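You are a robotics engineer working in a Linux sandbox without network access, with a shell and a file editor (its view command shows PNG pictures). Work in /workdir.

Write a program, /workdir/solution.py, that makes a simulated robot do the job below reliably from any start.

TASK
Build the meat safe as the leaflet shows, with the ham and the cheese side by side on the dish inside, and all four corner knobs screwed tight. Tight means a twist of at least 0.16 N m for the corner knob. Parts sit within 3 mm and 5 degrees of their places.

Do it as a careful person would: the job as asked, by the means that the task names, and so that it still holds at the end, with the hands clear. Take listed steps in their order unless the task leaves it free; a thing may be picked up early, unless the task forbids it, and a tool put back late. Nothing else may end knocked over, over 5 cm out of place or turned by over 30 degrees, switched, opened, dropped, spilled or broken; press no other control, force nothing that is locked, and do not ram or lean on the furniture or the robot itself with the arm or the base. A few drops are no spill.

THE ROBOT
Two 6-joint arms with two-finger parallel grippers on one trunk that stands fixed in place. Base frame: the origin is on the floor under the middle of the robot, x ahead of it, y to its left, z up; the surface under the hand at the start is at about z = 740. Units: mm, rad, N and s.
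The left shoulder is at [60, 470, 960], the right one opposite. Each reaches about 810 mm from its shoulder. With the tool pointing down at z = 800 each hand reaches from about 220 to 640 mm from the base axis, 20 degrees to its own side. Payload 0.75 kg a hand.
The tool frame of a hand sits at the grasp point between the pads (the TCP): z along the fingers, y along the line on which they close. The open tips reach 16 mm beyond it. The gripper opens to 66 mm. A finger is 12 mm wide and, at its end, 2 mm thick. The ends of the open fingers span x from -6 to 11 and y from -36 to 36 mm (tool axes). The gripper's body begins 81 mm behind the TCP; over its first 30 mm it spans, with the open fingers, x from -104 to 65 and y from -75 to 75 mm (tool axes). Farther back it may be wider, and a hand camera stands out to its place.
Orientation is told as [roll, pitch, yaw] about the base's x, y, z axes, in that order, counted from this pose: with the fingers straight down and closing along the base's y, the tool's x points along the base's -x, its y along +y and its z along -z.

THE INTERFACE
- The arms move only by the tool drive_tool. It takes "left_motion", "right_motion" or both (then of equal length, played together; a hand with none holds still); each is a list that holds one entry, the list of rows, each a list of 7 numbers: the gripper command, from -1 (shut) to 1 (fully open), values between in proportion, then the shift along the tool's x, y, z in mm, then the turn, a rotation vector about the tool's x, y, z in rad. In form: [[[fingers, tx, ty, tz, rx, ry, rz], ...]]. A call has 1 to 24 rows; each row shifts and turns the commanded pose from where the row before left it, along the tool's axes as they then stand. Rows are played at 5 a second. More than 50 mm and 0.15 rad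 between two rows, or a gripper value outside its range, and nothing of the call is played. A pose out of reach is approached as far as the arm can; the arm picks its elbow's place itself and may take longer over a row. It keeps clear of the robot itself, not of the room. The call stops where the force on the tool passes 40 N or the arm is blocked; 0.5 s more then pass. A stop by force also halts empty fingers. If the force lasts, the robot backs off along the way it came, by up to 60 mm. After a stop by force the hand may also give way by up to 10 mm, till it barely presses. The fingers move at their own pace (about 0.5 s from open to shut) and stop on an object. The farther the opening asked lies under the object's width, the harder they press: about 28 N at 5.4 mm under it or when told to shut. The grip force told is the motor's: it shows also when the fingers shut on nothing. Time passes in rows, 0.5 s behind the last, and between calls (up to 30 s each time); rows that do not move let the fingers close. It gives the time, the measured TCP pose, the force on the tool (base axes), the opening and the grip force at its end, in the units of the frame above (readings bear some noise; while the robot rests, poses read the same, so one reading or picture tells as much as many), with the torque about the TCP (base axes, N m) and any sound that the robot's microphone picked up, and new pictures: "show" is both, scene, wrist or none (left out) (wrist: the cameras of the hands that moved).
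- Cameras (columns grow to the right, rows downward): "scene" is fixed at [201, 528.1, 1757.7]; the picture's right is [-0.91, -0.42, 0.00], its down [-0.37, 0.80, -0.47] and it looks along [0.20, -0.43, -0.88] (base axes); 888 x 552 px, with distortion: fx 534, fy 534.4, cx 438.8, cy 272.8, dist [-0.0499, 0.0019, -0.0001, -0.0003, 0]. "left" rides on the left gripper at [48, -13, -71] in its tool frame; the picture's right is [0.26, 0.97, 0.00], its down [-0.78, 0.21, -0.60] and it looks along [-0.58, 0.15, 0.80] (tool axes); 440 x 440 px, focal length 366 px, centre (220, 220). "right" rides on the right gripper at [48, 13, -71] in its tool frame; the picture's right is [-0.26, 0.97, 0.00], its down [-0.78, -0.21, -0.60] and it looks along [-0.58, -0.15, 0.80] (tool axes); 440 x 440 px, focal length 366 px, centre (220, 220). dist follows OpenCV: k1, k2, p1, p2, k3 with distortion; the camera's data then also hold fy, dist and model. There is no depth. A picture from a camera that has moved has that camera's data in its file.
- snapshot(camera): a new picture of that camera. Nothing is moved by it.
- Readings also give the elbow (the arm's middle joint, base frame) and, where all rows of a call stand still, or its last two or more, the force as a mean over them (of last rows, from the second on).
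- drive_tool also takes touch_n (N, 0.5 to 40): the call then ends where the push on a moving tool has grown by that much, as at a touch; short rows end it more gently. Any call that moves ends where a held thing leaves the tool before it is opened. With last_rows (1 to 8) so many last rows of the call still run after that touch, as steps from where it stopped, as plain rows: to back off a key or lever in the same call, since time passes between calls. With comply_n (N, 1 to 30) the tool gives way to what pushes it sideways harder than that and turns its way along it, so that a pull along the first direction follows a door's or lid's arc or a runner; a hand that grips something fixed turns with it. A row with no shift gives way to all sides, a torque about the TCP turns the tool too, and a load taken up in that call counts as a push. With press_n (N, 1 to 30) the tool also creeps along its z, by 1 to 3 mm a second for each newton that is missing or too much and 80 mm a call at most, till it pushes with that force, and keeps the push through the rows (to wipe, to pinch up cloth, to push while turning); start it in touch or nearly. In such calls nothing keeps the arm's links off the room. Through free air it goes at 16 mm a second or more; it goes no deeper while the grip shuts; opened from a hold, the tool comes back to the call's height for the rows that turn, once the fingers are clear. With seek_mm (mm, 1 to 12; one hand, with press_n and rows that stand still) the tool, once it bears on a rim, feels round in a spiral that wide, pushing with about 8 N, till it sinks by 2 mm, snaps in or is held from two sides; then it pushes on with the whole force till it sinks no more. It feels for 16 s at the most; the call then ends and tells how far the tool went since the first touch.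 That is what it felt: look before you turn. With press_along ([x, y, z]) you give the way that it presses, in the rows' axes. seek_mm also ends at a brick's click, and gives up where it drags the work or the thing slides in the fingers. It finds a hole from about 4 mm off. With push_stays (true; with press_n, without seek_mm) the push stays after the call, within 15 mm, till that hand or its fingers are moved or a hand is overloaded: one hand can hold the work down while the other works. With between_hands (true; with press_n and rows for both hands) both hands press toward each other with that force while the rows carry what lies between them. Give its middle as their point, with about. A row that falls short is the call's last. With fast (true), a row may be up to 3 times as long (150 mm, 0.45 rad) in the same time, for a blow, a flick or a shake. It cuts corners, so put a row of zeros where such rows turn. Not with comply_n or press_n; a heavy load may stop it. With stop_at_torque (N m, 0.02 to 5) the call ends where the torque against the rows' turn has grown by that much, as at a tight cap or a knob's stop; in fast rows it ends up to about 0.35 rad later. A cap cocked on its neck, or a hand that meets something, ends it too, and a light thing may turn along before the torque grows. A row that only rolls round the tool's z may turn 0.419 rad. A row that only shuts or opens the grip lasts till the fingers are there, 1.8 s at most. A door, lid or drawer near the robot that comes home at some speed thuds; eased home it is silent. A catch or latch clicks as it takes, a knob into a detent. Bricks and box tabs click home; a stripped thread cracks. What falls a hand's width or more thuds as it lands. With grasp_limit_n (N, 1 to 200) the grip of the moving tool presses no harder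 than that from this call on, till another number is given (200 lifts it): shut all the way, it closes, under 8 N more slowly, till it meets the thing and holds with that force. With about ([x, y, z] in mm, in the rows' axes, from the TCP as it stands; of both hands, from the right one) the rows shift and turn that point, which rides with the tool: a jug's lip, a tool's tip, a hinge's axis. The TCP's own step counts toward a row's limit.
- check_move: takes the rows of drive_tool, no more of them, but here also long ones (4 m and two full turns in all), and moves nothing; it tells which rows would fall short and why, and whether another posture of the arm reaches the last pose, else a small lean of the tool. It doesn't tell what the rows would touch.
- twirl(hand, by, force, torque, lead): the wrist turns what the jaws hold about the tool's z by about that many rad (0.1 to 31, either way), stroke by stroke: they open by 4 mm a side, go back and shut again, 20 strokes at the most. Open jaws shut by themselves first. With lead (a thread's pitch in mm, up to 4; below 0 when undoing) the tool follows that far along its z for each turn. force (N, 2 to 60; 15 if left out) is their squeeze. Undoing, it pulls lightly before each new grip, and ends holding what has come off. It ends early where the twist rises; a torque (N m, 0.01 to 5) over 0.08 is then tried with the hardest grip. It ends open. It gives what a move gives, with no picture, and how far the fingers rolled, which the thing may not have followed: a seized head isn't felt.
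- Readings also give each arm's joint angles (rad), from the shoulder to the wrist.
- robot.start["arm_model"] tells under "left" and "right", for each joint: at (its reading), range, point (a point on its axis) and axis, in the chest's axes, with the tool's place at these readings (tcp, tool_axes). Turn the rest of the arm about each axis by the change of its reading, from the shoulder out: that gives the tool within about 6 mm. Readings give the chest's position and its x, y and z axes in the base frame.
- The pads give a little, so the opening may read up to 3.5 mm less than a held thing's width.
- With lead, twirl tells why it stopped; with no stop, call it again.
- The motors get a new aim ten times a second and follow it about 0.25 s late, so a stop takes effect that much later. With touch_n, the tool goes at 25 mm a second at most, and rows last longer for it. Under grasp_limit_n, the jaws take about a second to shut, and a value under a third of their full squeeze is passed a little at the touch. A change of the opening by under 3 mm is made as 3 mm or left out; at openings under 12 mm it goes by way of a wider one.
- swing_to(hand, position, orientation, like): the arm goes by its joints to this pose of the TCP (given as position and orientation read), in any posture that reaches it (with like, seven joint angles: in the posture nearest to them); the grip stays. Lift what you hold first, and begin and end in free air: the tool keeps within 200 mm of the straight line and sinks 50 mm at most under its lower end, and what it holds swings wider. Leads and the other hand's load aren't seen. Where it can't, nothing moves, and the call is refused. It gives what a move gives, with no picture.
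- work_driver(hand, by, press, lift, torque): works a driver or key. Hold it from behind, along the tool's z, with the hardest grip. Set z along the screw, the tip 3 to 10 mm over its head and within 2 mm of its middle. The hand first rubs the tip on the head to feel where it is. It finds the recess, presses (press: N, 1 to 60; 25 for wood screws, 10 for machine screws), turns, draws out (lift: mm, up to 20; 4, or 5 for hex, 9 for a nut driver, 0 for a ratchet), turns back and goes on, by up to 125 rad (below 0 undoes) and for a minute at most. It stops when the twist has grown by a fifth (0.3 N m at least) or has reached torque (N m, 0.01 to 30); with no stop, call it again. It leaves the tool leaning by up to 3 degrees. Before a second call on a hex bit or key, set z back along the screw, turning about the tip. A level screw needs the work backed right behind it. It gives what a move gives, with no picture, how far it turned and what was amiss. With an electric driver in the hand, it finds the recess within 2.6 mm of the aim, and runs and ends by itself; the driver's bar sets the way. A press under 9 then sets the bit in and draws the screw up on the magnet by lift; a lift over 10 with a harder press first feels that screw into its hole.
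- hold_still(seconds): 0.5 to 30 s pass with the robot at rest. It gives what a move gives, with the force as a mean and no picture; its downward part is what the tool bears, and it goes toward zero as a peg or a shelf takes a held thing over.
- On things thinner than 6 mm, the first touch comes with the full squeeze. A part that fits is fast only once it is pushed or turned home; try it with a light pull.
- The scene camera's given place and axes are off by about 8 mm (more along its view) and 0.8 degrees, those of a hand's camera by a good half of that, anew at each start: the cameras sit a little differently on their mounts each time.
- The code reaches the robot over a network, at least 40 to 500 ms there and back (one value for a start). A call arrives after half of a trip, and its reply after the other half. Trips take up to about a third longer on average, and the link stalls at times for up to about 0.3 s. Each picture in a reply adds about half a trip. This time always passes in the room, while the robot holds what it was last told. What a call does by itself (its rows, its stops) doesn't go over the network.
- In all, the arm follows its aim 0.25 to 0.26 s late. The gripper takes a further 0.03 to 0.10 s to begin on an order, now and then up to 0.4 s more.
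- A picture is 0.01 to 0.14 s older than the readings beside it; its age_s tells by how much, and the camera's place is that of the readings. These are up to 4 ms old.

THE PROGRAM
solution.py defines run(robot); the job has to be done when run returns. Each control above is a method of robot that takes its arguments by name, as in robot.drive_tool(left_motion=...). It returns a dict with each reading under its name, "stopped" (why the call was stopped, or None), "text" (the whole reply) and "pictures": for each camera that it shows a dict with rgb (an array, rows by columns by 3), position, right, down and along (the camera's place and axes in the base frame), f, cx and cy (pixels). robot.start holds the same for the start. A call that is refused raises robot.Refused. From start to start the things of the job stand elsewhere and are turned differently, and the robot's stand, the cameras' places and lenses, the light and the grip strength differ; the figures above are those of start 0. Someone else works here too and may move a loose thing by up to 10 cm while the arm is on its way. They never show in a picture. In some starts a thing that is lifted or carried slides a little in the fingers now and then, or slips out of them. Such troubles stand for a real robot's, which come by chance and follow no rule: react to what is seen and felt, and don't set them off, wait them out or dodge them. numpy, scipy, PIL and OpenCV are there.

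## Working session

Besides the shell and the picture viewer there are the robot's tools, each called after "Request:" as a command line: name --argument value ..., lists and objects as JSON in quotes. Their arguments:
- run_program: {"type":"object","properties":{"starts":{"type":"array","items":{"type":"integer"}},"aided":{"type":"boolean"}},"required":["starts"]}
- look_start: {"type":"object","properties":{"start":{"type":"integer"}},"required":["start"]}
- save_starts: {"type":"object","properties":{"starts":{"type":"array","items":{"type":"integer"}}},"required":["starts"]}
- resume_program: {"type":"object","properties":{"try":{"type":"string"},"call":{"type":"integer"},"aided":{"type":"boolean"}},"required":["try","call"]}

Start 0 reads:
clock: 0.0
left_position: [376.1, 182.7, 996.0]
left_orientation: [0.014, 0.016, -0.002]
left_wrist_force: [0.2, 0.0, 0.1]
left_moment: [-0.02, -0.02, 0.01]
left_grip_width: 65.9
left_gripper_force: 0.1
left_joint angles: [0.738, 0.258, 0.0, 1.445, 0.0, 1.461, 0.735]
left_elbow: [159.0, 379.8, 1235.1]
right_position: [324.8, -138.8, 1020.2]
right_orientation: [-0.016, 0.014, 0.005]
right_wrist_force: [-1.2, 0.4, -0.3]
right_moment: [-0.02, -0.01, -0.01]
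right_grip_width: 65.9
right_gripper_force: 0.0
right_joint angles: [0.895, 0.239, 0.0, 1.389, 0.002, 1.534, 0.89]
right_elbow: [141.0, -368.9, 1236.8]
chest position: [0.1, 0.1, 960.0]
chest axes: [[1.0, 0.0, 0.0], [0.0, 1.0, 0.0], [0.0, 0.0, 1.0]]
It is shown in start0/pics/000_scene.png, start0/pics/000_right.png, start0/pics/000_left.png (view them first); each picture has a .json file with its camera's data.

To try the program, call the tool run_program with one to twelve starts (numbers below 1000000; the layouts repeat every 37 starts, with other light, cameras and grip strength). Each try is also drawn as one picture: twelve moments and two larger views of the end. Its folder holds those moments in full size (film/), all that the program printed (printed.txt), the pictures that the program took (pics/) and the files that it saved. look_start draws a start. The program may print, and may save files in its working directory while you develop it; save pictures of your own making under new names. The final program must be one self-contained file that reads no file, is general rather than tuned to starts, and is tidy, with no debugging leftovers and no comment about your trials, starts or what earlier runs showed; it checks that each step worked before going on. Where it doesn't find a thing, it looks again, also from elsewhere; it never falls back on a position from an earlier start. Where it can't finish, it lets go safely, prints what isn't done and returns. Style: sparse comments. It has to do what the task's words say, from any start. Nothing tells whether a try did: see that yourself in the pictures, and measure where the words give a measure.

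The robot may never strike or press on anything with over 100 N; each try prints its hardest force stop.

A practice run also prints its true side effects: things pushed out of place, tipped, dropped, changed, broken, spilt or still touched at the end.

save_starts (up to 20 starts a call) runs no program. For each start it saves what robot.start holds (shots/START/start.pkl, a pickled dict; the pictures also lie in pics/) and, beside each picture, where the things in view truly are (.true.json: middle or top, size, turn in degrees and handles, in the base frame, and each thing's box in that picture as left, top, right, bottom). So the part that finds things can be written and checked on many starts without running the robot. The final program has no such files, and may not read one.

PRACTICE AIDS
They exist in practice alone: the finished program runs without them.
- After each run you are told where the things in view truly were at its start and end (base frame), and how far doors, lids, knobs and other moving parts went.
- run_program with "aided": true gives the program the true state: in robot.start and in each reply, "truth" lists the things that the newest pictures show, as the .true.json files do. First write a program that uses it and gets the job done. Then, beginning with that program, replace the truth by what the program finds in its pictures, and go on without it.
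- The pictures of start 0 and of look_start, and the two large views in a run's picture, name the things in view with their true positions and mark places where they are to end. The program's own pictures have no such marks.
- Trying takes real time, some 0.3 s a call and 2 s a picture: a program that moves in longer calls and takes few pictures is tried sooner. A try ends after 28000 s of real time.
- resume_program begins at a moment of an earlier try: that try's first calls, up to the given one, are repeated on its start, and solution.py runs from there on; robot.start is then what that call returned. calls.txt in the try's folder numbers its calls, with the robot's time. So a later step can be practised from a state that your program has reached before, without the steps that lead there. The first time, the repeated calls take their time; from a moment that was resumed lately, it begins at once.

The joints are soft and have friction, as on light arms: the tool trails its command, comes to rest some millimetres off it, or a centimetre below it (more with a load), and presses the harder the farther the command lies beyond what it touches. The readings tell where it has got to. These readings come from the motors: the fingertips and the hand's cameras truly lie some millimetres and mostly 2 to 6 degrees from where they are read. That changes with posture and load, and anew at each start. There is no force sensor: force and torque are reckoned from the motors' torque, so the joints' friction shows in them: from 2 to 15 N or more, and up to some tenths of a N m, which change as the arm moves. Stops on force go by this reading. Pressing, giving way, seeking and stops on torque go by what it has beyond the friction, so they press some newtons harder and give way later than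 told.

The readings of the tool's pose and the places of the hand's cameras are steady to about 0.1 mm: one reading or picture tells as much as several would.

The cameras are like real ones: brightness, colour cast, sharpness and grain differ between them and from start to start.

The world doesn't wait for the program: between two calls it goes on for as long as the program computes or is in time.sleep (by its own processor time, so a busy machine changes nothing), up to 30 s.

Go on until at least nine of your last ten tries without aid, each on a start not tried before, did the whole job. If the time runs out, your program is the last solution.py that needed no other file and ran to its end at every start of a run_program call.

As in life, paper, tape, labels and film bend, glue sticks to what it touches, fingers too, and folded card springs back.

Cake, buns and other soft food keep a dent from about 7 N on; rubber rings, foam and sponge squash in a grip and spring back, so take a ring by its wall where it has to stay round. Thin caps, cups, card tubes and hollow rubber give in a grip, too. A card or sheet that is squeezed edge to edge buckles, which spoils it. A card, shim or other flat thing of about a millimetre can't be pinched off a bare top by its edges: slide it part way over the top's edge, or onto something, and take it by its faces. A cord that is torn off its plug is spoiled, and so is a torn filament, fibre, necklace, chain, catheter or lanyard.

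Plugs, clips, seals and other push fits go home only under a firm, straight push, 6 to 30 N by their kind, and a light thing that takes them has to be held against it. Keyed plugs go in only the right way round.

```bash
cd /workdir; ls -laR . | head -50; cat start0/pics/*.json; nproc; free -g; python3 -V
```

```text
.:
total 16
drwxr-xr-x  4 agent agent 4096 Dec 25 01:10 .
drwxr-xr-x 22 root  root  4096 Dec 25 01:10 ..
drwxr-xr-x  2 agent agent 4096 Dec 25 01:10 pics
drwxr-xr-x  3 agent agent 4096 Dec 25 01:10 start0

./pics:
total 8
drwxr-xr-x 2 agent agent 4096 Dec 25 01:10 .
drwxr-xr-x 4 agent agent 4096 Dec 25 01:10 ..

./start0:
total 12
drwxr-xr-x 3 agent agent 4096 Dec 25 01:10 .
drwxr-xr-x 4 agent agent 4096 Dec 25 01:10 ..
drwxr-xr-x 2 agent agent 4096 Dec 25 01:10 pics

./start0/pics:
total 1372
drwxr-xr-x 2 agent agent   4096 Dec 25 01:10 .
drwxr-xr-x 3 agent agent   4096 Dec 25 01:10 ..
-rw-r--r-- 1 agent agent    195 Jan  1  1970 000_left.json
-rw-r--r-- 1 agent agent 308846 Jan  1  1970 000_left.png
-rw-r--r-- 1 agent agent    196 Jan  1  1970 000_right.json
-rw-r--r-- 1 agent agent 286399 Jan  1  1970 000_right.png
-rw-r--r-- 1 agent agent    276 Jan  1  1970 000_scene.json
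-rw-r--r-- 1 agent agent 783187 Jan  1  1970 000_scene.png
{"position": [329.2, 169.6, 1068.3], "right": [-0.2533, 0.9673, 0.0166], "down": [0.7856, 0.1956, 0.587], "along": [0.5645, 0.1618, -0.8094], "f": 365.5, "cx": 220.0, "cy": 220.0, "age_s": 0.022}{"position": [277.4, -125.9, 1091.2], "right": [0.2517, 0.9676, -0.0198], "down": [0.785, -0.1921, 0.589], "along": [0.5661, -0.1638, -0.8079], "f": 365.5, "cx": 220.0, "cy": 220.0, "age_s": 0.03}{"position": [201.0, 528.1, 1757.7], "right": [-0.9055, -0.4243, 0.0], "down": [-0.3746, 0.7996, -0.4694], "along": [0.1992, -0.4251, -0.883], "f": 534.0, "cx": 438.8, "cy": 272.8, "fy": 534.4, "dist": [-0.0499, 0.0019, -0.0001, -0.0003, 0], "model": "radial", "age_s": 0.023}2
               total        used        free      shared  buff/cache   available
Mem:               3           0           3           0           0           3
Swap:              0           0           0
Python 3.13.15
```

View /workdir/start0/pics/000_scene.png

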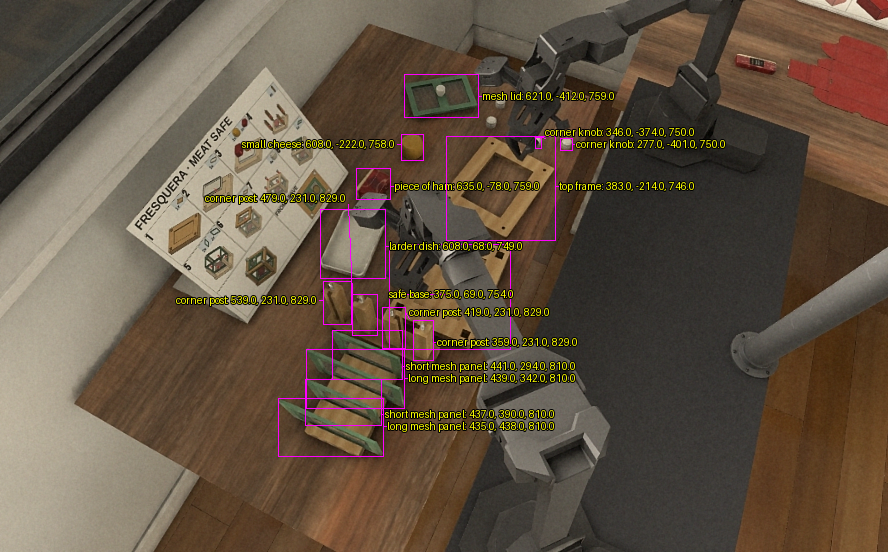

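View /workdir/start0/pics/000_right.png

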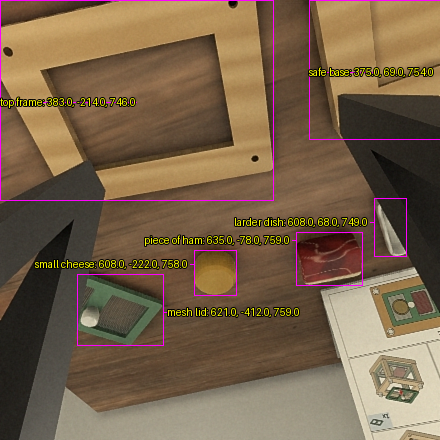

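View /workdir/start0/pics/000_left.png

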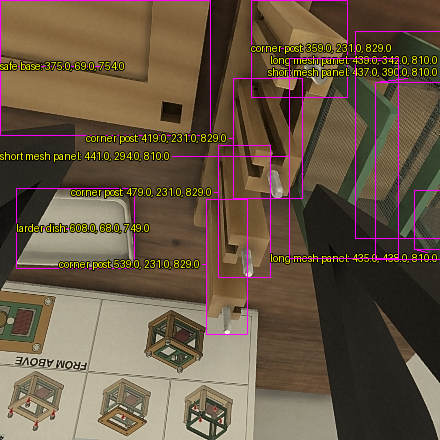

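Request:
save_starts --starts '[0,1,2,3,4,5,6,7,8,9,10,11,12,13,14,15,16,17,18,19]'

```text
shots/0: start.pkl, pics/000_scene.true.json, pics/000_right.true.json, pics/000_left.true.json
shots/1: start.pkl, pics/000_scene.true.json, pics/000_right.true.json, pics/000_left.true.json
shots/2: start.pkl, pics/000_scene.true.json, pics/000_right.true.json, pics/000_left.true.json
shots/3: start.pkl, pics/000_scene.true.json, pics/000_right.true.json, pics/000_left.true.json
shots/4: start.pkl, pics/000_scene.true.json, pics/000_right.true.json, pics/000_left.true.json
shots/5: start.pkl, pics/000_scene.true.json, pics/000_right.true.json, pics/000_left.true.json
shots/6: start.pkl, pics/000_scene.true.json, pics/000_right.true.json, pics/000_left.true.json
shots/7: start.pkl, pics/000_scene.true.json, pics/000_right.true.json, pics/000_left.true.json
shots/8: start.pkl, pics/000_scene.true.json, pics/000_right.true.json, pics/000_left.true.json
shots/9: start.pkl, pics/000_scene.true.json, pics/000_right.true.json, pics/000_left.true.json
shots/10: start.pkl, pics/000_scene.true.json, pics/000_right.true.json, pics/000_left.true.json
shots/11: start.pkl, pics/000_scene.true.json, pics/000_right.true.json, pics/000_left.true.json
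shots/12: start.pkl, pics/000_scene.true.json, pics/000_right.true.json, pics/000_left.true.json
shots/13: start.pkl, pics/000_scene.true.json, pics/000_right.true.json, pics/000_left.true.json
shots/14: start.pkl, pics/000_scene.true.json, pics/000_right.true.json, pics/000_left.true.json
shots/15: start.pkl, pics/000_scene.true.json, pics/000_right.true.json, pics/000_left.true.json
shots/16: start.pkl, pics/000_scene.true.json, pics/000_right.true.json, pics/000_left.true.json
shots/17: start.pkl, pics/000_scene.true.json, pics/000_right.true.json, pics/000_left.true.json
shots/18: start.pkl, pics/000_scene.true.json, pics/000_right.true.json, pics/000_left.true.json
shots/19: start.pkl, pics/000_scene.true.json, pics/000_right.true.json, pics/000_left.true.json
```

```bash
cd /workdir; ls -R shots/0; python3 -c "
import json,pickle
for t in json.load(open('shots/0/pics/000_scene.true.json')) if isinstance(json.load(open('shots/0/pics/000_scene.true.json')),list) else json.load(open('shots/0/pics/000_scene.true.json')).items(): print(t)
s=pickle.load(open('shots/0/start.pkl','rb'))
for k,v in s.items():
    if k!='pictures': print(k,v)
for k,v in s['pictures'].items(): print(k,{a:(b if a!='rgb' else b.shape) for a,b in v.items()})
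"; pip list 2>/dev/null
```

```text
shots/0:
pics
start.pkl

shots/0/pics:
000_left.json
000_left.png
000_left.true.json
000_right.json
000_right.png
000_right.true.json
000_scene.json
000_scene.png
000_scene.true.json
('time_s', 0.0)
('things', [{'name': 'safe base', 'centre': [375.0, 69.0, 754.0], 'size': [230.0, 180.0, 29.0], 'yaw': -88.0, 'tilt': 0, 'foot_top_z': [740.0, 769.0], 'box': [389, 244, 510, 349]}, {'name': 'larder dish', 'centre': [608.0, 68.0, 749.0], 'size': [150.0, 100.0, 18.0], 'yaw': -82.0, 'tilt': 0, 'foot_top_z': [740.0, 758.0], 'box': [320, 209, 385, 278]}, {'name': 'piece of ham', 'centre': [635.0, -78.0, 759.0], 'size': [50.0, 74.0, 38.0], 'yaw': -5.0, 'tilt': 0, 'foot_top_z': [740.0, 778.0], 'box': [356, 168, 390, 199]}, {'name': 'small cheese', 'centre': [608.0, -222.0, 758.0], 'size': [55.0, 55.0, 36.0], 'yaw': -171.0, 'tilt': 0, 'foot_top_z': [740.0, 776.0], 'box': [401, 134, 423, 160]}, {'name': 'corner post', 'centre': [359.0, 231.0, 829.0], 'size': [26.0, 26.0, 162.0], 'yaw': -90.0, 'tilt': 0, 'foot_top_z': [748.0, 910.0], 'box': [413, 320, 433, 360]}, {'name': 'corner post', 'centre': [419.0, 231.0, 829.0], 'size': [26.0, 26.0, 162.0], 'yaw': -180.0, 'tilt': 0, 'foot_top_z': [748.0, 910.0], 'box': [382, 307, 405, 348]}, {'name': 'corner post', 'centre': [479.0, 231.0, 829.0], 'size': [26.0, 26.0, 162.0], 'yaw': -90.0, 'tilt': 0, 'foot_top_z': [748.0, 910.0], 'box': [352, 294, 377, 335]}, {'name': 'corner post', 'centre': [539.0, 231.0, 829.0], 'size': [26.0, 26.0, 162.0], 'yaw': 0.0, 'tilt': 0, 'foot_top_z': [748.0, 910.0], 'box': [323, 281, 351, 324]}, {'name': 'long mesh panel', 'centre': [435.0, 438.0, 810.0], 'size': [180.0, 6.0, 124.0], 'yaw': 2.0, 'tilt': 0, 'foot_top_z': [748.0, 872.0], 'box': [278, 398, 383, 456]}, {'name': 'short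 mesh panel', 'centre': [437.0, 390.0, 810.0], 'size': [130.0, 6.0, 124.0], 'yaw': 2.0, 'tilt': 0, 'foot_top_z': [748.0, 872.0], 'box': [305, 379, 381, 425]}, {'name': 'long mesh panel', 'centre': [439.0, 342.0, 810.0], 'size': [180.0, 6.0, 124.0], 'yaw': 2.0, 'tilt': 0, 'foot_top_z': [748.0, 872.0], 'box': [306, 349, 404, 408]}, {'name': 'short mesh panel', 'centre': [441.0, 294.0, 810.0], 'size': [130.0, 6.0, 124.0], 'yaw': 2.0, 'tilt': 0, 'foot_top_z': [748.0, 872.0], 'box': [332, 330, 402, 379]}, {'name': 'top frame', 'centre': [383.0, -214.0, 746.0], 'size': [230.0, 180.0, 12.0], 'yaw': -98.0, 'tilt': 0, 'foot_top_z': [740.0, 752.0], 'box': [446, 136, 555, 240]}, {'name': 'mesh lid', 'centre': [621.0, -412.0, 759.0], 'size': [166.0, 116.0, 38.0], 'yaw': 39.0, 'tilt': 0, 'foot_top_z': [740.0, 778.0], 'box': [404, 74, 478, 117]}, {'name': 'corner knob', 'centre': [346.0, -374.0, 750.0], 'size': [25.0, 25.0, 21.0], 'yaw': 147.0, 'tilt': 0, 'foot_top_z': [740.0, 761.0], 'box': [535, 137, 541, 148]}, {'name': 'corner knob', 'centre': [277.0, -401.0, 750.0], 'size': [25.0, 25.0, 21.0], 'yaw': -40.0, 'tilt': 0, 'foot_top_z': [740.0, 761.0], 'box': [560, 138, 572, 150]}])
stopped None
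text clock: 0.0
left_position: [376.1, 182.7, 996.0]
left_orientation: [0.014, 0.016, -0.002]
left_wrist_force: [0.2, 0.0, 0.1]
left_moment: [-0.02, -0.02, 0.01]
left_grip_width: 65.9
left_gripper_force: 0.1
left_joint angles: [0.738, 0.258, 0.0, 1.445, 0.0, 1.461, 0.735]
left_elbow: [159.0, 379.8, 1235.1]
right_position: [324.8, -138.8, 1020.2]
right_orientation: [-0.016, 0.014, 0.005]
right_wrist_force: [-1.2, 0.4, -0.3]
right_moment: [-0.02, -0.01, -0.01]
right_grip_width: 65.9
right_gripper_force: 0.0
right_joint angles: [0.895, 0.239, 0.0, 1.389, 0.002, 1.534, 0.89]
right_elbow: [141.0, -368.9, 1236.8]
chest position: [0.1, 0.1, 960.0]
chest axes: [[1.0, 0.0, 0.0], [0.0, 1.0, 0.0], [0.0, 0.0, 1.0]]
clock 0.0
left_position [376.1, 182.7, 996.0]
left_orientation [0.014, 0.016, -0.002]
left_wrist_force [0.2, 0.0, 0.1]
left_moment [-0.02, -0.02, 0.01]
left_grip_width 65.9
left_gripper_force 0.1
left_joint angles [0.738, 0.258, 0.0, 1.445, 0.0, 1.461, 0.735]
left_elbow [159.0, 379.8, 1235.1]
right_position [324.8, -138.8, 1020.2]
right_orientation [-0.016, 0.014, 0.005]
right_wrist_force [-1.2, 0.4, -0.3]
right_moment [-0.02, -0.01, -0.01]
right_grip_width 65.9
right_gripper_force 0.0
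right_joint angles [0.895, 0.239, 0.0, 1.389, 0.002, 1.534, 0.89]
right_elbow [141.0, -368.9, 1236.8]
chest position [0.1, 0.1, 960.0]
chest axes [[1.0, 0.0, 0.0], [0.0, 1.0, 0.0], [0.0, 0.0, 1.0]]
arm_model {'left': {'at': [0.73758, 0.25744, 0.0, 1.44426, 0.0007, 1.46119, 0.73513], 'range': [[-3.05433, 3.05433], [-1.81514, 1.22173], [0.0, 0.0], [0.03491, 3.10669], [-3.05433, 3.05433], [-1.8326, 2.19911], [-3.05433, 3.05433]], 'point': [[60.0, 470.0, -48.0], [60.0, 470.0, 0.0], [60.0, 470.0, 0.0], [159.2, 379.9, 274.9], [305.9, 246.6, 248.8], [379.3, 179.9, 235.8], [377.6, 181.4, 131.1]], 'axis': [[0.0, 0.0, -1.0], [0.6724, 0.7402, 0.0], [0.0, 0.0, 0.0], [0.6724, 0.7402, 0.0], [-0.7338, 0.6667, 0.1306], [0.6724, 0.7402, -0.0007], [0.0163, -0.0139, 0.9998]], 'slides': [False, False, False, False, False, False, False], 'tcp': [376.1, 182.7, 36.1], 'tool_axes': [[-0.9999, 0.0015, 0.0155], [0.0017, 0.9999, 0.0138], [-0.0155, 0.0139, -0.9998]]}, 'right': {'at': [0.89588, 0.23911, 0.0, 1.39015, 0.0014, 1.53432, 0.88977], 'range': [[-3.05433, 3.05433], [-1.81514, 1.22173], [0.0, 0.0], [0.03491, 3.10669], [-3.05433, 3.05433], [-1.8326, 2.19911], [-3.05433, 3.05433]], 'point': [[60.0, -470.0, -48.1], [60.0, -470.0, 0.0], [60.0, -470.0, 0.0], [140.5, -369.4, 277.4], [265.3, -213.5, 265.7], [327.7, -135.6, 259.9], [326.1, -137.2, 155.2]], 'axis': [[0.0, 0.0, 1.0], [-0.7807, 0.6249, 0.0], [0.0, 0.0, 0.0], [-0.7807, 0.6249, 0.0], [0.6238, 0.7794, -0.0583], [-0.7807, 0.6249, 0.0013], [-0.0147, -0.0162, -0.9998]], 'slides': [False, False, False, False, False, False, False], 'tcp': [324.8, -138.8, 60.2], 'tool_axes': [[-0.9999, -0.0051, 0.014], [-0.0053, 0.9999, -0.0161], [-0.0139, -0.0162, -0.9998]]}}
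scene {'position': array([ 201. ,  528.1, 1757.7]), 'right': array([-0.9055, -0.4243,  0.    ]), 'down': array([-0.3746,  0.7996, -0.4694]), 'along': array([ 0.1992, -0.4251, -0.883 ]), 'f': 534.0, 'cx': 438.8, 'cy': 272.8, 'fy': 534.4, 'dist': array([-0.0499,  0.0019, -0.0001, -0.0003,  0.    ]), 'model': 'radial', 'age_s': 0.023, 'rgb': (552, 888, 3)}
right {'position': array([ 277.4, -125.9, 1091.2]), 'right': array([ 0.2517,  0.9676, -0.0198]), 'down': array([ 0.785 , -0.1921,  0.589 ]), 'along': array([ 0.5661, -0.1638, -0.8079]), 'f': 365.5, 'cx': 220.0, 'cy': 220.0, 'age_s': 0.03, 'rgb': (440, 440, 3)}
left {'position': array([ 329.2,  169.6, 1068.3]), 'right': array([-0.2533,  0.9673,  0.0166]), 'down': array([0.7856, 0.1956, 0.587 ]), 'along': array([ 0.5645,  0.1618, -0.8094]), 'f': 365.5, 'cx': 220.0, 'cy': 220.0, 'age_s': 0.022, 'rgb': (440, 440, 3)}
```

Request:
save_starts --starts '[20,21,22,23,24,25,26,27,28,29,30,31,32,33,34,35,36]'

```text
shots/20: start.pkl, pics/000_scene.true.json, pics/000_right.true.json, pics/000_left.true.json
shots/21: start.pkl, pics/000_scene.true.json, pics/000_right.true.json, pics/000_left.true.json
shots/22: start.pkl, pics/000_scene.true.json, pics/000_right.true.json, pics/000_left.true.json
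shots/23: start.pkl, pics/000_scene.true.json, pics/000_right.true.json, pics/000_left.true.json
shots/24: start.pkl, pics/000_scene.true.json, pics/000_right.true.json, pics/000_left.true.json
shots/25: start.pkl, pics/000_scene.true.json, pics/000_right.true.json, pics/000_left.true.json
shots/26: start.pkl, pics/000_scene.true.json, pics/000_right.true.json, pics/000_left.true.json
shots/27: start.pkl, pics/000_scene.true.json, pics/000_right.true.json, pics/000_left.true.json
shots/28: start.pkl, pics/000_scene.true.json, pics/000_right.true.json, pics/000_left.true.json
shots/29: start.pkl, pics/000_scene.true.json, pics/000_right.true.json, pics/000_left.true.json
shots/30: start.pkl, pics/000_scene.true.json, pics/000_right.true.json, pics/000_left.true.json
shots/31: start.pkl, pics/000_scene.true.json, pics/000_right.true.json, pics/000_left.true.json
shots/32: start.pkl, pics/000_scene.true.json, pics/000_right.true.json, pics/000_left.true.json
shots/33: start.pkl, pics/000_scene.true.json, pics/000_right.true.json, pics/000_left.true.json
shots/34: start.pkl, pics/000_scene.true.json, pics/000_right.true.json, pics/000_left.true.json
shots/35: start.pkl, pics/000_scene.true.json, pics/000_right.true.json, pics/000_left.true.json
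shots/36: start.pkl, pics/000_scene.true.json, pics/000_right.true.json, pics/000_left.true.json
```

```bash
cd /workdir; mkdir -p v; cat > montage.py <<'E'
import sys,cv2,numpy as np
def montage(files,cols,out,scale=1.0,labels=None):
    ims=[cv2.imread(f) if isinstance(f,str) else f for f in files]
    h=max(i.shape[0] for i in ims);w=max(i.shape[1] for i in ims)
    rows=(len(ims)+cols-1)//cols
    M=np.zeros((rows*h,cols*w,3),np.uint8)
    for k,i in enumerate(ims):
        M[k//cols*h:k//cols*h+i.shape[0],k%cols*w:k%cols*w+i.shape[1]]=i
        l=labels[k] if labels else (files[k][-24:] if isinstance(files[k],str) else str(k))
        cv2.putText(M,l,(k%cols*w+3,k//cols*h+14),0,0.45,(0,255,255),1)
    if scale!=1: M=cv2.resize(M,None,fx=scale,fy=scale,interpolation=cv2.INTER_AREA if scale<1 else cv2.INTER_CUBIC)
    cv2.imwrite(out,M)
if __name__=='__main__':
    montage(sys.argv[4:],int(sys.argv[2]),sys.argv[1],float(sys.argv[3]))
E
python3 montage.py v/a.png 2 1 shots/{0,1,2,3,4,5}/pics/000_scene.png
python3 -c "
import cv2
i=cv2.imread('shots/0/pics/000_scene.png')[60:330,120:360]
cv2.imwrite('v/b.png',cv2.resize(i,None,fx=4,fy=4,interpolation=cv2.INTER_CUBIC))"
python3 -c "import numpy,scipy,cv2,PIL;print(numpy.__version__,scipy.__version__,cv2.__version__)"; python3 -c "import matplotlib" ; python3 -c "import sklearn"; python3 -c "import torch"; which gcc g++
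```

```text
2.3.5 1.16.1 4.12.0Traceback (most recent call last):
  File "<string>", line 1, in <module>
    import matplotlib
ModuleNotFoundError: No module named 'matplotlib'
Traceback (most recent call last):
  File "<string>", line 1, in <module>
    import sklearn
ModuleNotFoundError: No module named 'sklearn'
Traceback (most recent call last):
  File "<string>", line 1, in <module>
    import torch
ModuleNotFoundError: No module named 'torch'
which: no gcc in (/usr/local/sbin:/usr/local/bin:/usr/sbin:/usr/bin:/sbin:/bin)
which: no g++ in (/usr/local/sbin:/usr/local/bin:/usr/sbin:/usr/bin:/sbin:/bin)
```

View /workdir/v/a.png

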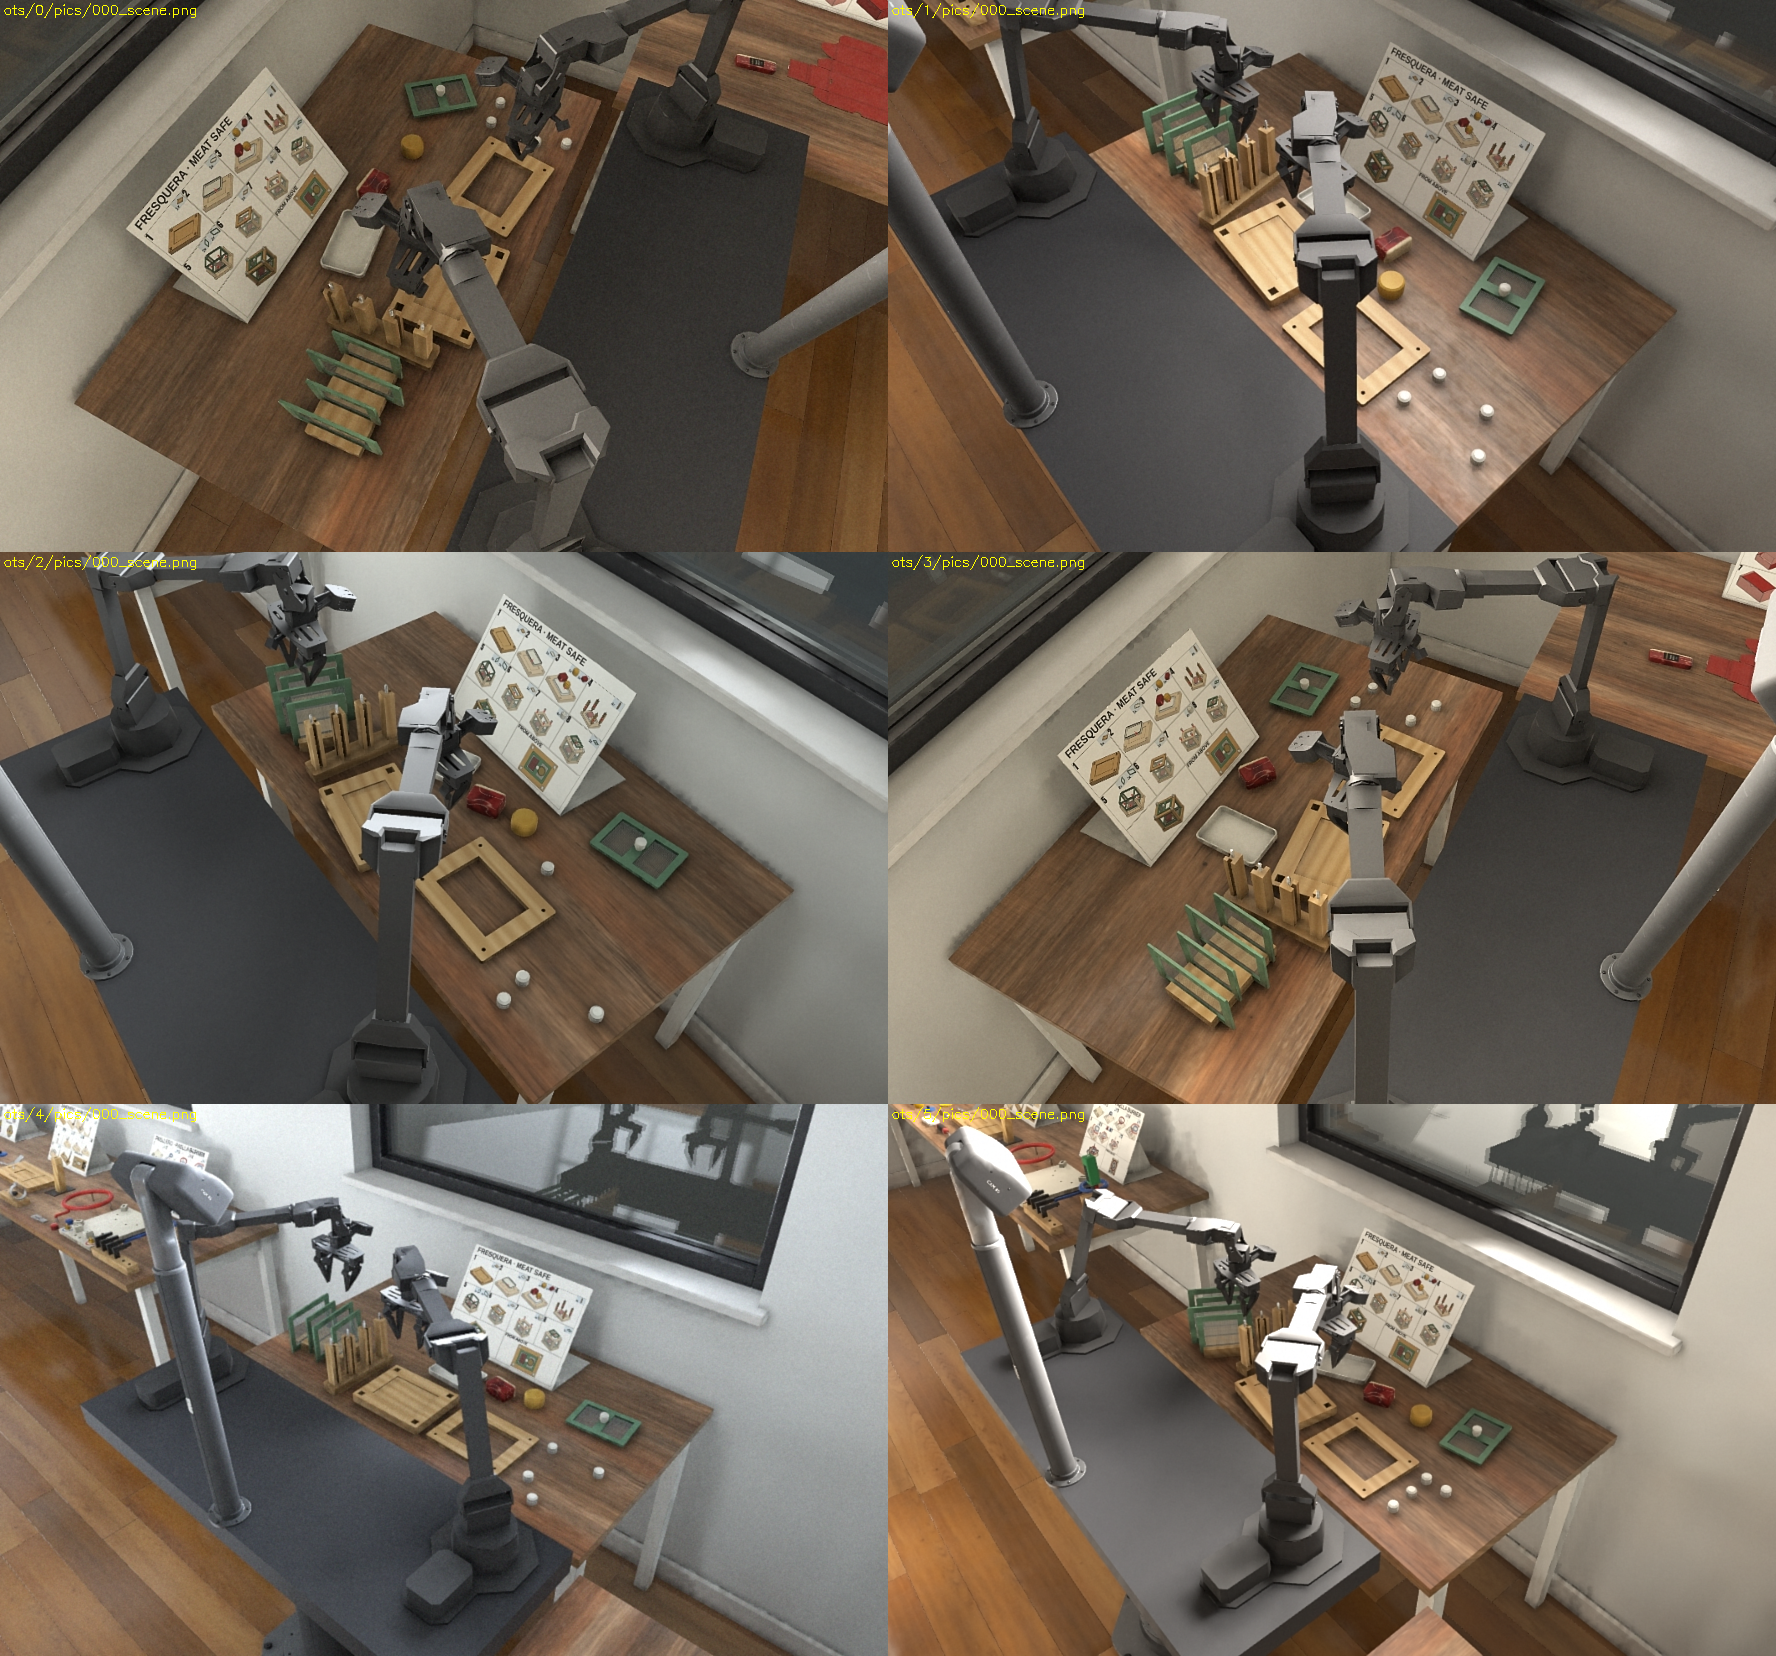

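View /workdir/v/b.png

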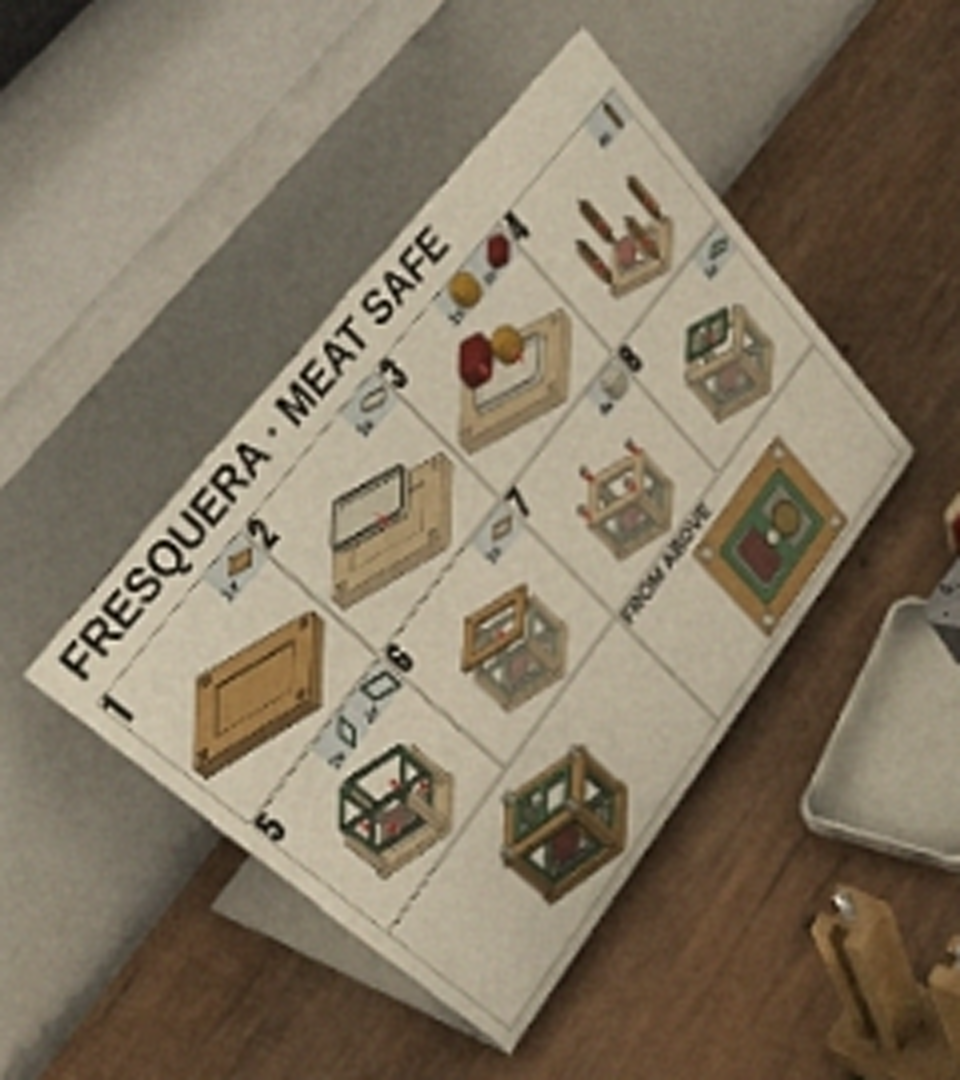

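```bash
cd /workdir; cat > lay.py <<'E'
import json,pickle,numpy as np
def things(s):
    out=[]
    for c in ['scene','left','right']:
        for t in json.load(open(f'shots/{s}/pics/000_{c}.true.json'))['things']:
            if not any(o['name']==t['name'] and o['centre']==t['centre'] for o in out): out.append(t)
    return out
if __name__=='__main__':
  import collections
  A=collections.defaultdict(list)
  for s in range(37):
    st=pickle.load(open(f'shots/{s}/start.pkl','rb'))
    T=things(s)
    print(s,'cam',st['pictures']['scene']['position'],st['pictures']['scene']['f'],st['pictures']['scene']['rgb'].shape[:2],'sh',st['arm_model']['left']['point'][1],st['arm_model']['right']['point'][1],st['chest position'],'z',T[0]['foot_top_z'], st['pictures']['left']['f'],st['pictures']['right']['f'])
    for t in T: A[t['name']].append(t['centre']+[t['yaw']]+t['size'])
  for k,v in A.items():
    v=np.array(v);print(k,len(v),v.min(0),v.max(0))
E
python3 lay.py
```

```text
0 cam [ 201.   528.1 1757.7] 534.0 (552, 888) sh [60.0, 470.0, 0.0] [60.0, -470.0, 0.0] [0.1, 0.1, 960.0] z [740.0, 769.0] 365.5 365.5
1 cam [-237.6 -753.4 1885.9] 709.4 (552, 888) sh [60.0, 470.0, 0.0] [60.0, -470.0, 0.0] [0.1, -0.0, 960.0] z [740.0, 769.0] 365.5 365.5
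2 cam [-116.2 -820.9 1886.4] 709.4 (552, 888) sh [60.0, 470.0, 0.0] [60.0, -470.0, 0.0] [0.1, 0.2, 960.1] z [740.0, 769.0] 365.5 365.5
3 cam [  -3.2  704.  1951.6] 709.4 (552, 888) sh [60.0, 470.0, 0.0] [60.0, -470.0, 0.0] [0.1, -0.1, 959.9] z [740.0, 769.0] 365.5 365.5
4 cam [ -694.8 -1013.6  1925.5] 709.4 (552, 888) sh [60.0, 470.0, 0.0] [60.0, -470.0, 0.0] [0.1, -0.0, 960.1] z [740.0, 769.0] 365.5 365.5
5 cam [ -455.2 -1185.2  1972.5] 709.4 (552, 888) sh [60.0, 470.0, 0.0] [60.0, -470.0, 0.0] [-0.0, -0.1, 960.1] z [740.0, 769.0] 365.5 365.5
6 cam [   8.2 -133.9 2185.3] 709.4 (552, 888) sh [60.0, 470.0, 0.0] [60.0, -470.0, 0.0] [0.2, -0.1, 960.0] z [740.0, 769.0] 365.5 365.5
7 cam [ -13.1 -470.5 1739.6] 648.8 (552, 888) sh [60.0, 470.0, 0.0] [60.0, -470.0, 0.0] [-0.2, 0.1, 960.2] z [740.0, 769.0] 365.5 365.5
8 cam [ -344.3 -1205.5  2096.1] 709.4 (552, 888) sh [60.0, 470.0, 0.0] [60.0, -470.0, 0.0] [-0.1, -0.1, 960.1] z [740.0, 769.0] 365.5 365.5
9 cam [ 164.3 -765.  1735.6] 516.3 (552, 888) sh [60.0, 470.0, 0.0] [60.0, -470.0, 0.0] [0.1, -0.1, 960.1] z [740.0, 769.0] 365.5 365.5
10 cam [ 130.8 -977.7 1477.1] 539.7 (552, 888) sh [60.0, 470.0, 0.0] [60.0, -470.0, 0.0] [-0.1, -0.0, 959.8] z [740.0, 769.0] 365.5 365.5
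11 cam [ -22.2 -910.2 1969.9] 631.0 (552, 888) sh [60.0, 470.0, 0.0] [60.0, -470.0, 0.0] [0.0, 0.1, 959.8] z [740.0, 769.0] 365.5 365.5
12 cam [ 217.2  715.5 1549.9] 631.7 (552, 888) sh [60.0, 470.0, 0.0] [60.0, -470.0, 0.0] [0.1, -0.1, 959.9] z [740.0, 769.0] 365.5 365.5
13 cam [-362.4 -971.8 2199.5] 709.4 (552, 888) sh [60.0, 470.0, 0.0] [60.0, -470.0, 0.0] [-0.1, -0.0, 959.9] z [740.0, 769.0] 365.5 365.5
14 cam [-150.8 -926.1 1934.9] 709.4 (552, 888) sh [60.0, 470.0, 0.0] [60.0, -470.0, 0.0] [-0.1, -0.0, 960.0] z [740.0, 769.0] 365.5 365.5
15 cam [  63.9  797.6 1435.5] 709.4 (552, 888) sh [60.0, 470.0, 0.0] [60.0, -470.0, 0.0] [0.2, -0.2, 960.0] z [740.0, 769.0] 365.5 365.5
16 cam [ 248.8 -868.2 1618.7] 558.0 (552, 888) sh [60.0, 470.0, 0.0] [60.0, -470.0, 0.0] [0.1, 0.1, 960.1] z [740.0, 769.0] 365.5 365.5
17 cam [ 151.3  834.3 1446.7] 652.8 (552, 888) sh [60.0, 470.0, 0.0] [60.0, -470.0, 0.0] [0.1, 0.0, 960.0] z [740.0, 769.0] 365.5 365.5
18 cam [   4.1 -944.4 1418.1] 617.7 (552, 888) sh [60.0, 470.0, 0.0] [60.0, -470.0, 0.0] [0.1, -0.1, 959.9] z [740.0, 769.0] 365.5 365.5
19 cam [ 278.1  811.  1489.9] 676.7 (552, 888) sh [60.0, 470.0, 0.0] [60.0, -470.0, 0.0] [-0.0, -0.2, 959.9] z [740.0, 769.0] 365.5 365.5
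20 cam [-121.8 -649.7 2010.7] 709.4 (552, 888) sh [60.0, 470.0, 0.0] [60.0, -470.0, 0.0] [0.1, -0.0, 960.0] z [740.0, 769.0] 365.5 365.5
21 cam [-262.3 -858.2 1750.5] 709.4 (552, 888) sh [60.0, 470.0, 0.0] [60.0, -470.0, 0.0] [0.1, 0.1, 960.0] z [740.0, 769.0] 365.5 365.5
22 cam [ 127.5 -495.8 1751.7] 447.5 (552, 888) sh [60.0, 470.0, 0.0] [60.0, -470.0, 0.0] [0.1, -0.1, 960.0] z [740.0, 769.0] 365.5 365.5
23 cam [-217.5 -875.8 1743.7] 709.4 (552, 888) sh [60.0, 470.0, 0.0] [60.0, -470.0, 0.0] [-0.1, 0.0, 959.9] z [740.0, 769.0] 365.5 365.5
24 cam [-159.2 -786.6 2004.9] 665.4 (552, 888) sh [60.0, 470.0, 0.0] [60.0, -470.0, 0.0] [0.1, 0.0, 959.9] z [740.0, 769.0] 365.5 365.5
25 cam [ -43.9 -754.  2016.4] 681.2 (552, 888) sh [60.0, 470.0, 0.0] [60.0, -470.0, 0.0] [0.0, -0.1, 959.9] z [740.0, 769.0] 365.5 365.5
26 cam [  -6.5 -713.2 1979.8] 623.2 (552, 888) sh [60.0, 470.0, 0.0] [60.0, -470.0, 0.0] [-0.1, 0.1, 960.1] z [740.0, 769.0] 365.5 365.5
27 cam [ 108.9  764.5 1997.5] 709.4 (552, 888) sh [60.0, 470.0, 0.0] [60.0, -470.0, 0.0] [0.1, -0.1, 960.1] z [740.0, 769.0] 365.5 365.5
28 cam [-280.3 -742.  1924. ] 709.4 (552, 888) sh [60.0, 470.0, 0.0] [60.0, -470.0, 0.0] [-0.2, -0.1, 959.9] z [740.0, 769.0] 365.5 365.5
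29 cam [ 194.3 -606.6 1775.9] 464.3 (552, 888) sh [60.0, 470.0, 0.0] [60.0, -470.0, 0.0] [-0.1, 0.1, 960.1] z [740.0, 769.0] 365.5 365.5
30 cam [ -92.3 -959.7 1892.1] 698.4 (552, 888) sh [60.0, 470.0, 0.0] [60.0, -470.0, 0.0] [-0.2, 0.0, 959.8] z [740.0, 769.0] 365.5 365.5
31 cam [ 299.7 -684.4 1719.3] 466.0 (552, 888) sh [60.0, 470.0, 0.0] [60.0, -470.0, 0.0] [0.0, 0.1, 960.0] z [740.0, 769.0] 365.5 365.5
32 cam [   3.2  659.8 1810.2] 556.4 (552, 888) sh [60.0, 470.0, 0.0] [60.0, -470.0, 0.0] [-0.2, 0.2, 959.9] z [740.0, 769.0] 365.5 365.5
33 cam [ 217.  -774.3 1656.8] 453.0 (552, 888) sh [60.0, 470.0, 0.0] [60.0, -470.0, 0.0] [-0.2, -0.2, 959.9] z [740.0, 769.0] 365.5 365.5
34 cam [  53.2 -629.4 1794.8] 559.9 (552, 888) sh [60.0, 470.0, 0.0] [60.0, -470.0, 0.0] [0.0, -0.0, 960.0] z [740.0, 769.0] 365.5 365.5
35 cam [ 173.4  744.5 1451.9] 677.9 (552, 888) sh [60.0, 470.0, 0.0] [60.0, -470.0, 0.0] [0.1, -0.0, 960.1] z [740.0, 769.0] 365.5 365.5
36 cam [ -351.8 -1074.   2110. ] 709.4 (552, 888) sh [60.0, 470.0, 0.0] [60.0, -470.0, 0.0] [0.1, 0.1, 960.2] z [740.0, 769.0] 365.5 365.5
safe base 37 [ 357. -110.  754. -102.  230.  180.   29.] [479. 105. 754.  97. 230. 180.  29.]
larder dish 37 [ 530. -115.  749. -115.  150.  100.   18.] [663. 151. 749. 178. 150. 100.  18.]
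piece of ham 37 [ 486. -351.  759. -168.   50.   74.   38.] [687.   6. 759. 150.  50.  74.  38.]
small cheese 37 [ 472. -398.  758. -178.   55.   55.   36.] [724. -80. 758. 172.  55.  55.  36.]
corner post 148 [ 278.   64.  829. -180.   26.   26.  162.] [635. 309. 829. 179.  26.  26. 162.]
long mesh panel 74 [341. 217. 810. -32. 180.   6. 124.] [586. 542. 810.  38. 180.   6. 124.]
short mesh panel 74 [336. 170. 810. -32. 130.   6. 124.] [608. 494. 810.  38. 130.   6. 124.]
top frame 37 [ 320. -401.  746. -176.  230.  180.   12.] [ 453. -164.  746.  -76.  230.  180.   12.]
mesh lid 37 [ 592. -578.  759. -178.  166.  116.   38.] [ 782. -283.  759.  170.  166.  116.   38.]
corner knob 74 [ 276. -666.  750. -153.   25.   25.   21.] [ 551. -284.  750.  169.   25.   25.   21.]
```

Request:
look_start --start 1

```text
clock: 0.0
left_position: [366.2, 201.0, 993.7]
left_orientation: [0.012, 0.016, -0.004]
left_wrist_force: [-0.4, -0.3, 0.4]
left_moment: [0.03, -0.02, 0.01]
left_grip_width: 65.9
left_gripper_force: 0.1
left_joint angles: [0.721, 0.192, 0.0, 1.546, 0.002, 1.424, 0.716]
left_elbow: [146.8, 394.2, 1243.0]
right_position: [344.2, -75.6, 1009.8]
right_orientation: [-0.019, 0.014, -0.002]
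right_wrist_force: [-0.4, -0.3, 0.3]
right_moment: [0.01, -0.01, -0.01]
right_grip_width: 65.9
right_gripper_force: 0.1
right_joint angles: [0.946, 0.478, 0.0, 1.058, 0.0, 1.63, 0.948]
right_elbow: [172.0, -314.9, 1198.9]
chest position: [0.1, -0.0, 960.0]
chest axes: [[1.0, 0.0, 0.0], [0.0, 1.0, 0.0], [0.0, 0.0, 1.0]]
pictures: runs/003_start1/pics/000_scene.png, runs/003_start1/pics/000_right.png, runs/003_start1/pics/000_left.png
```

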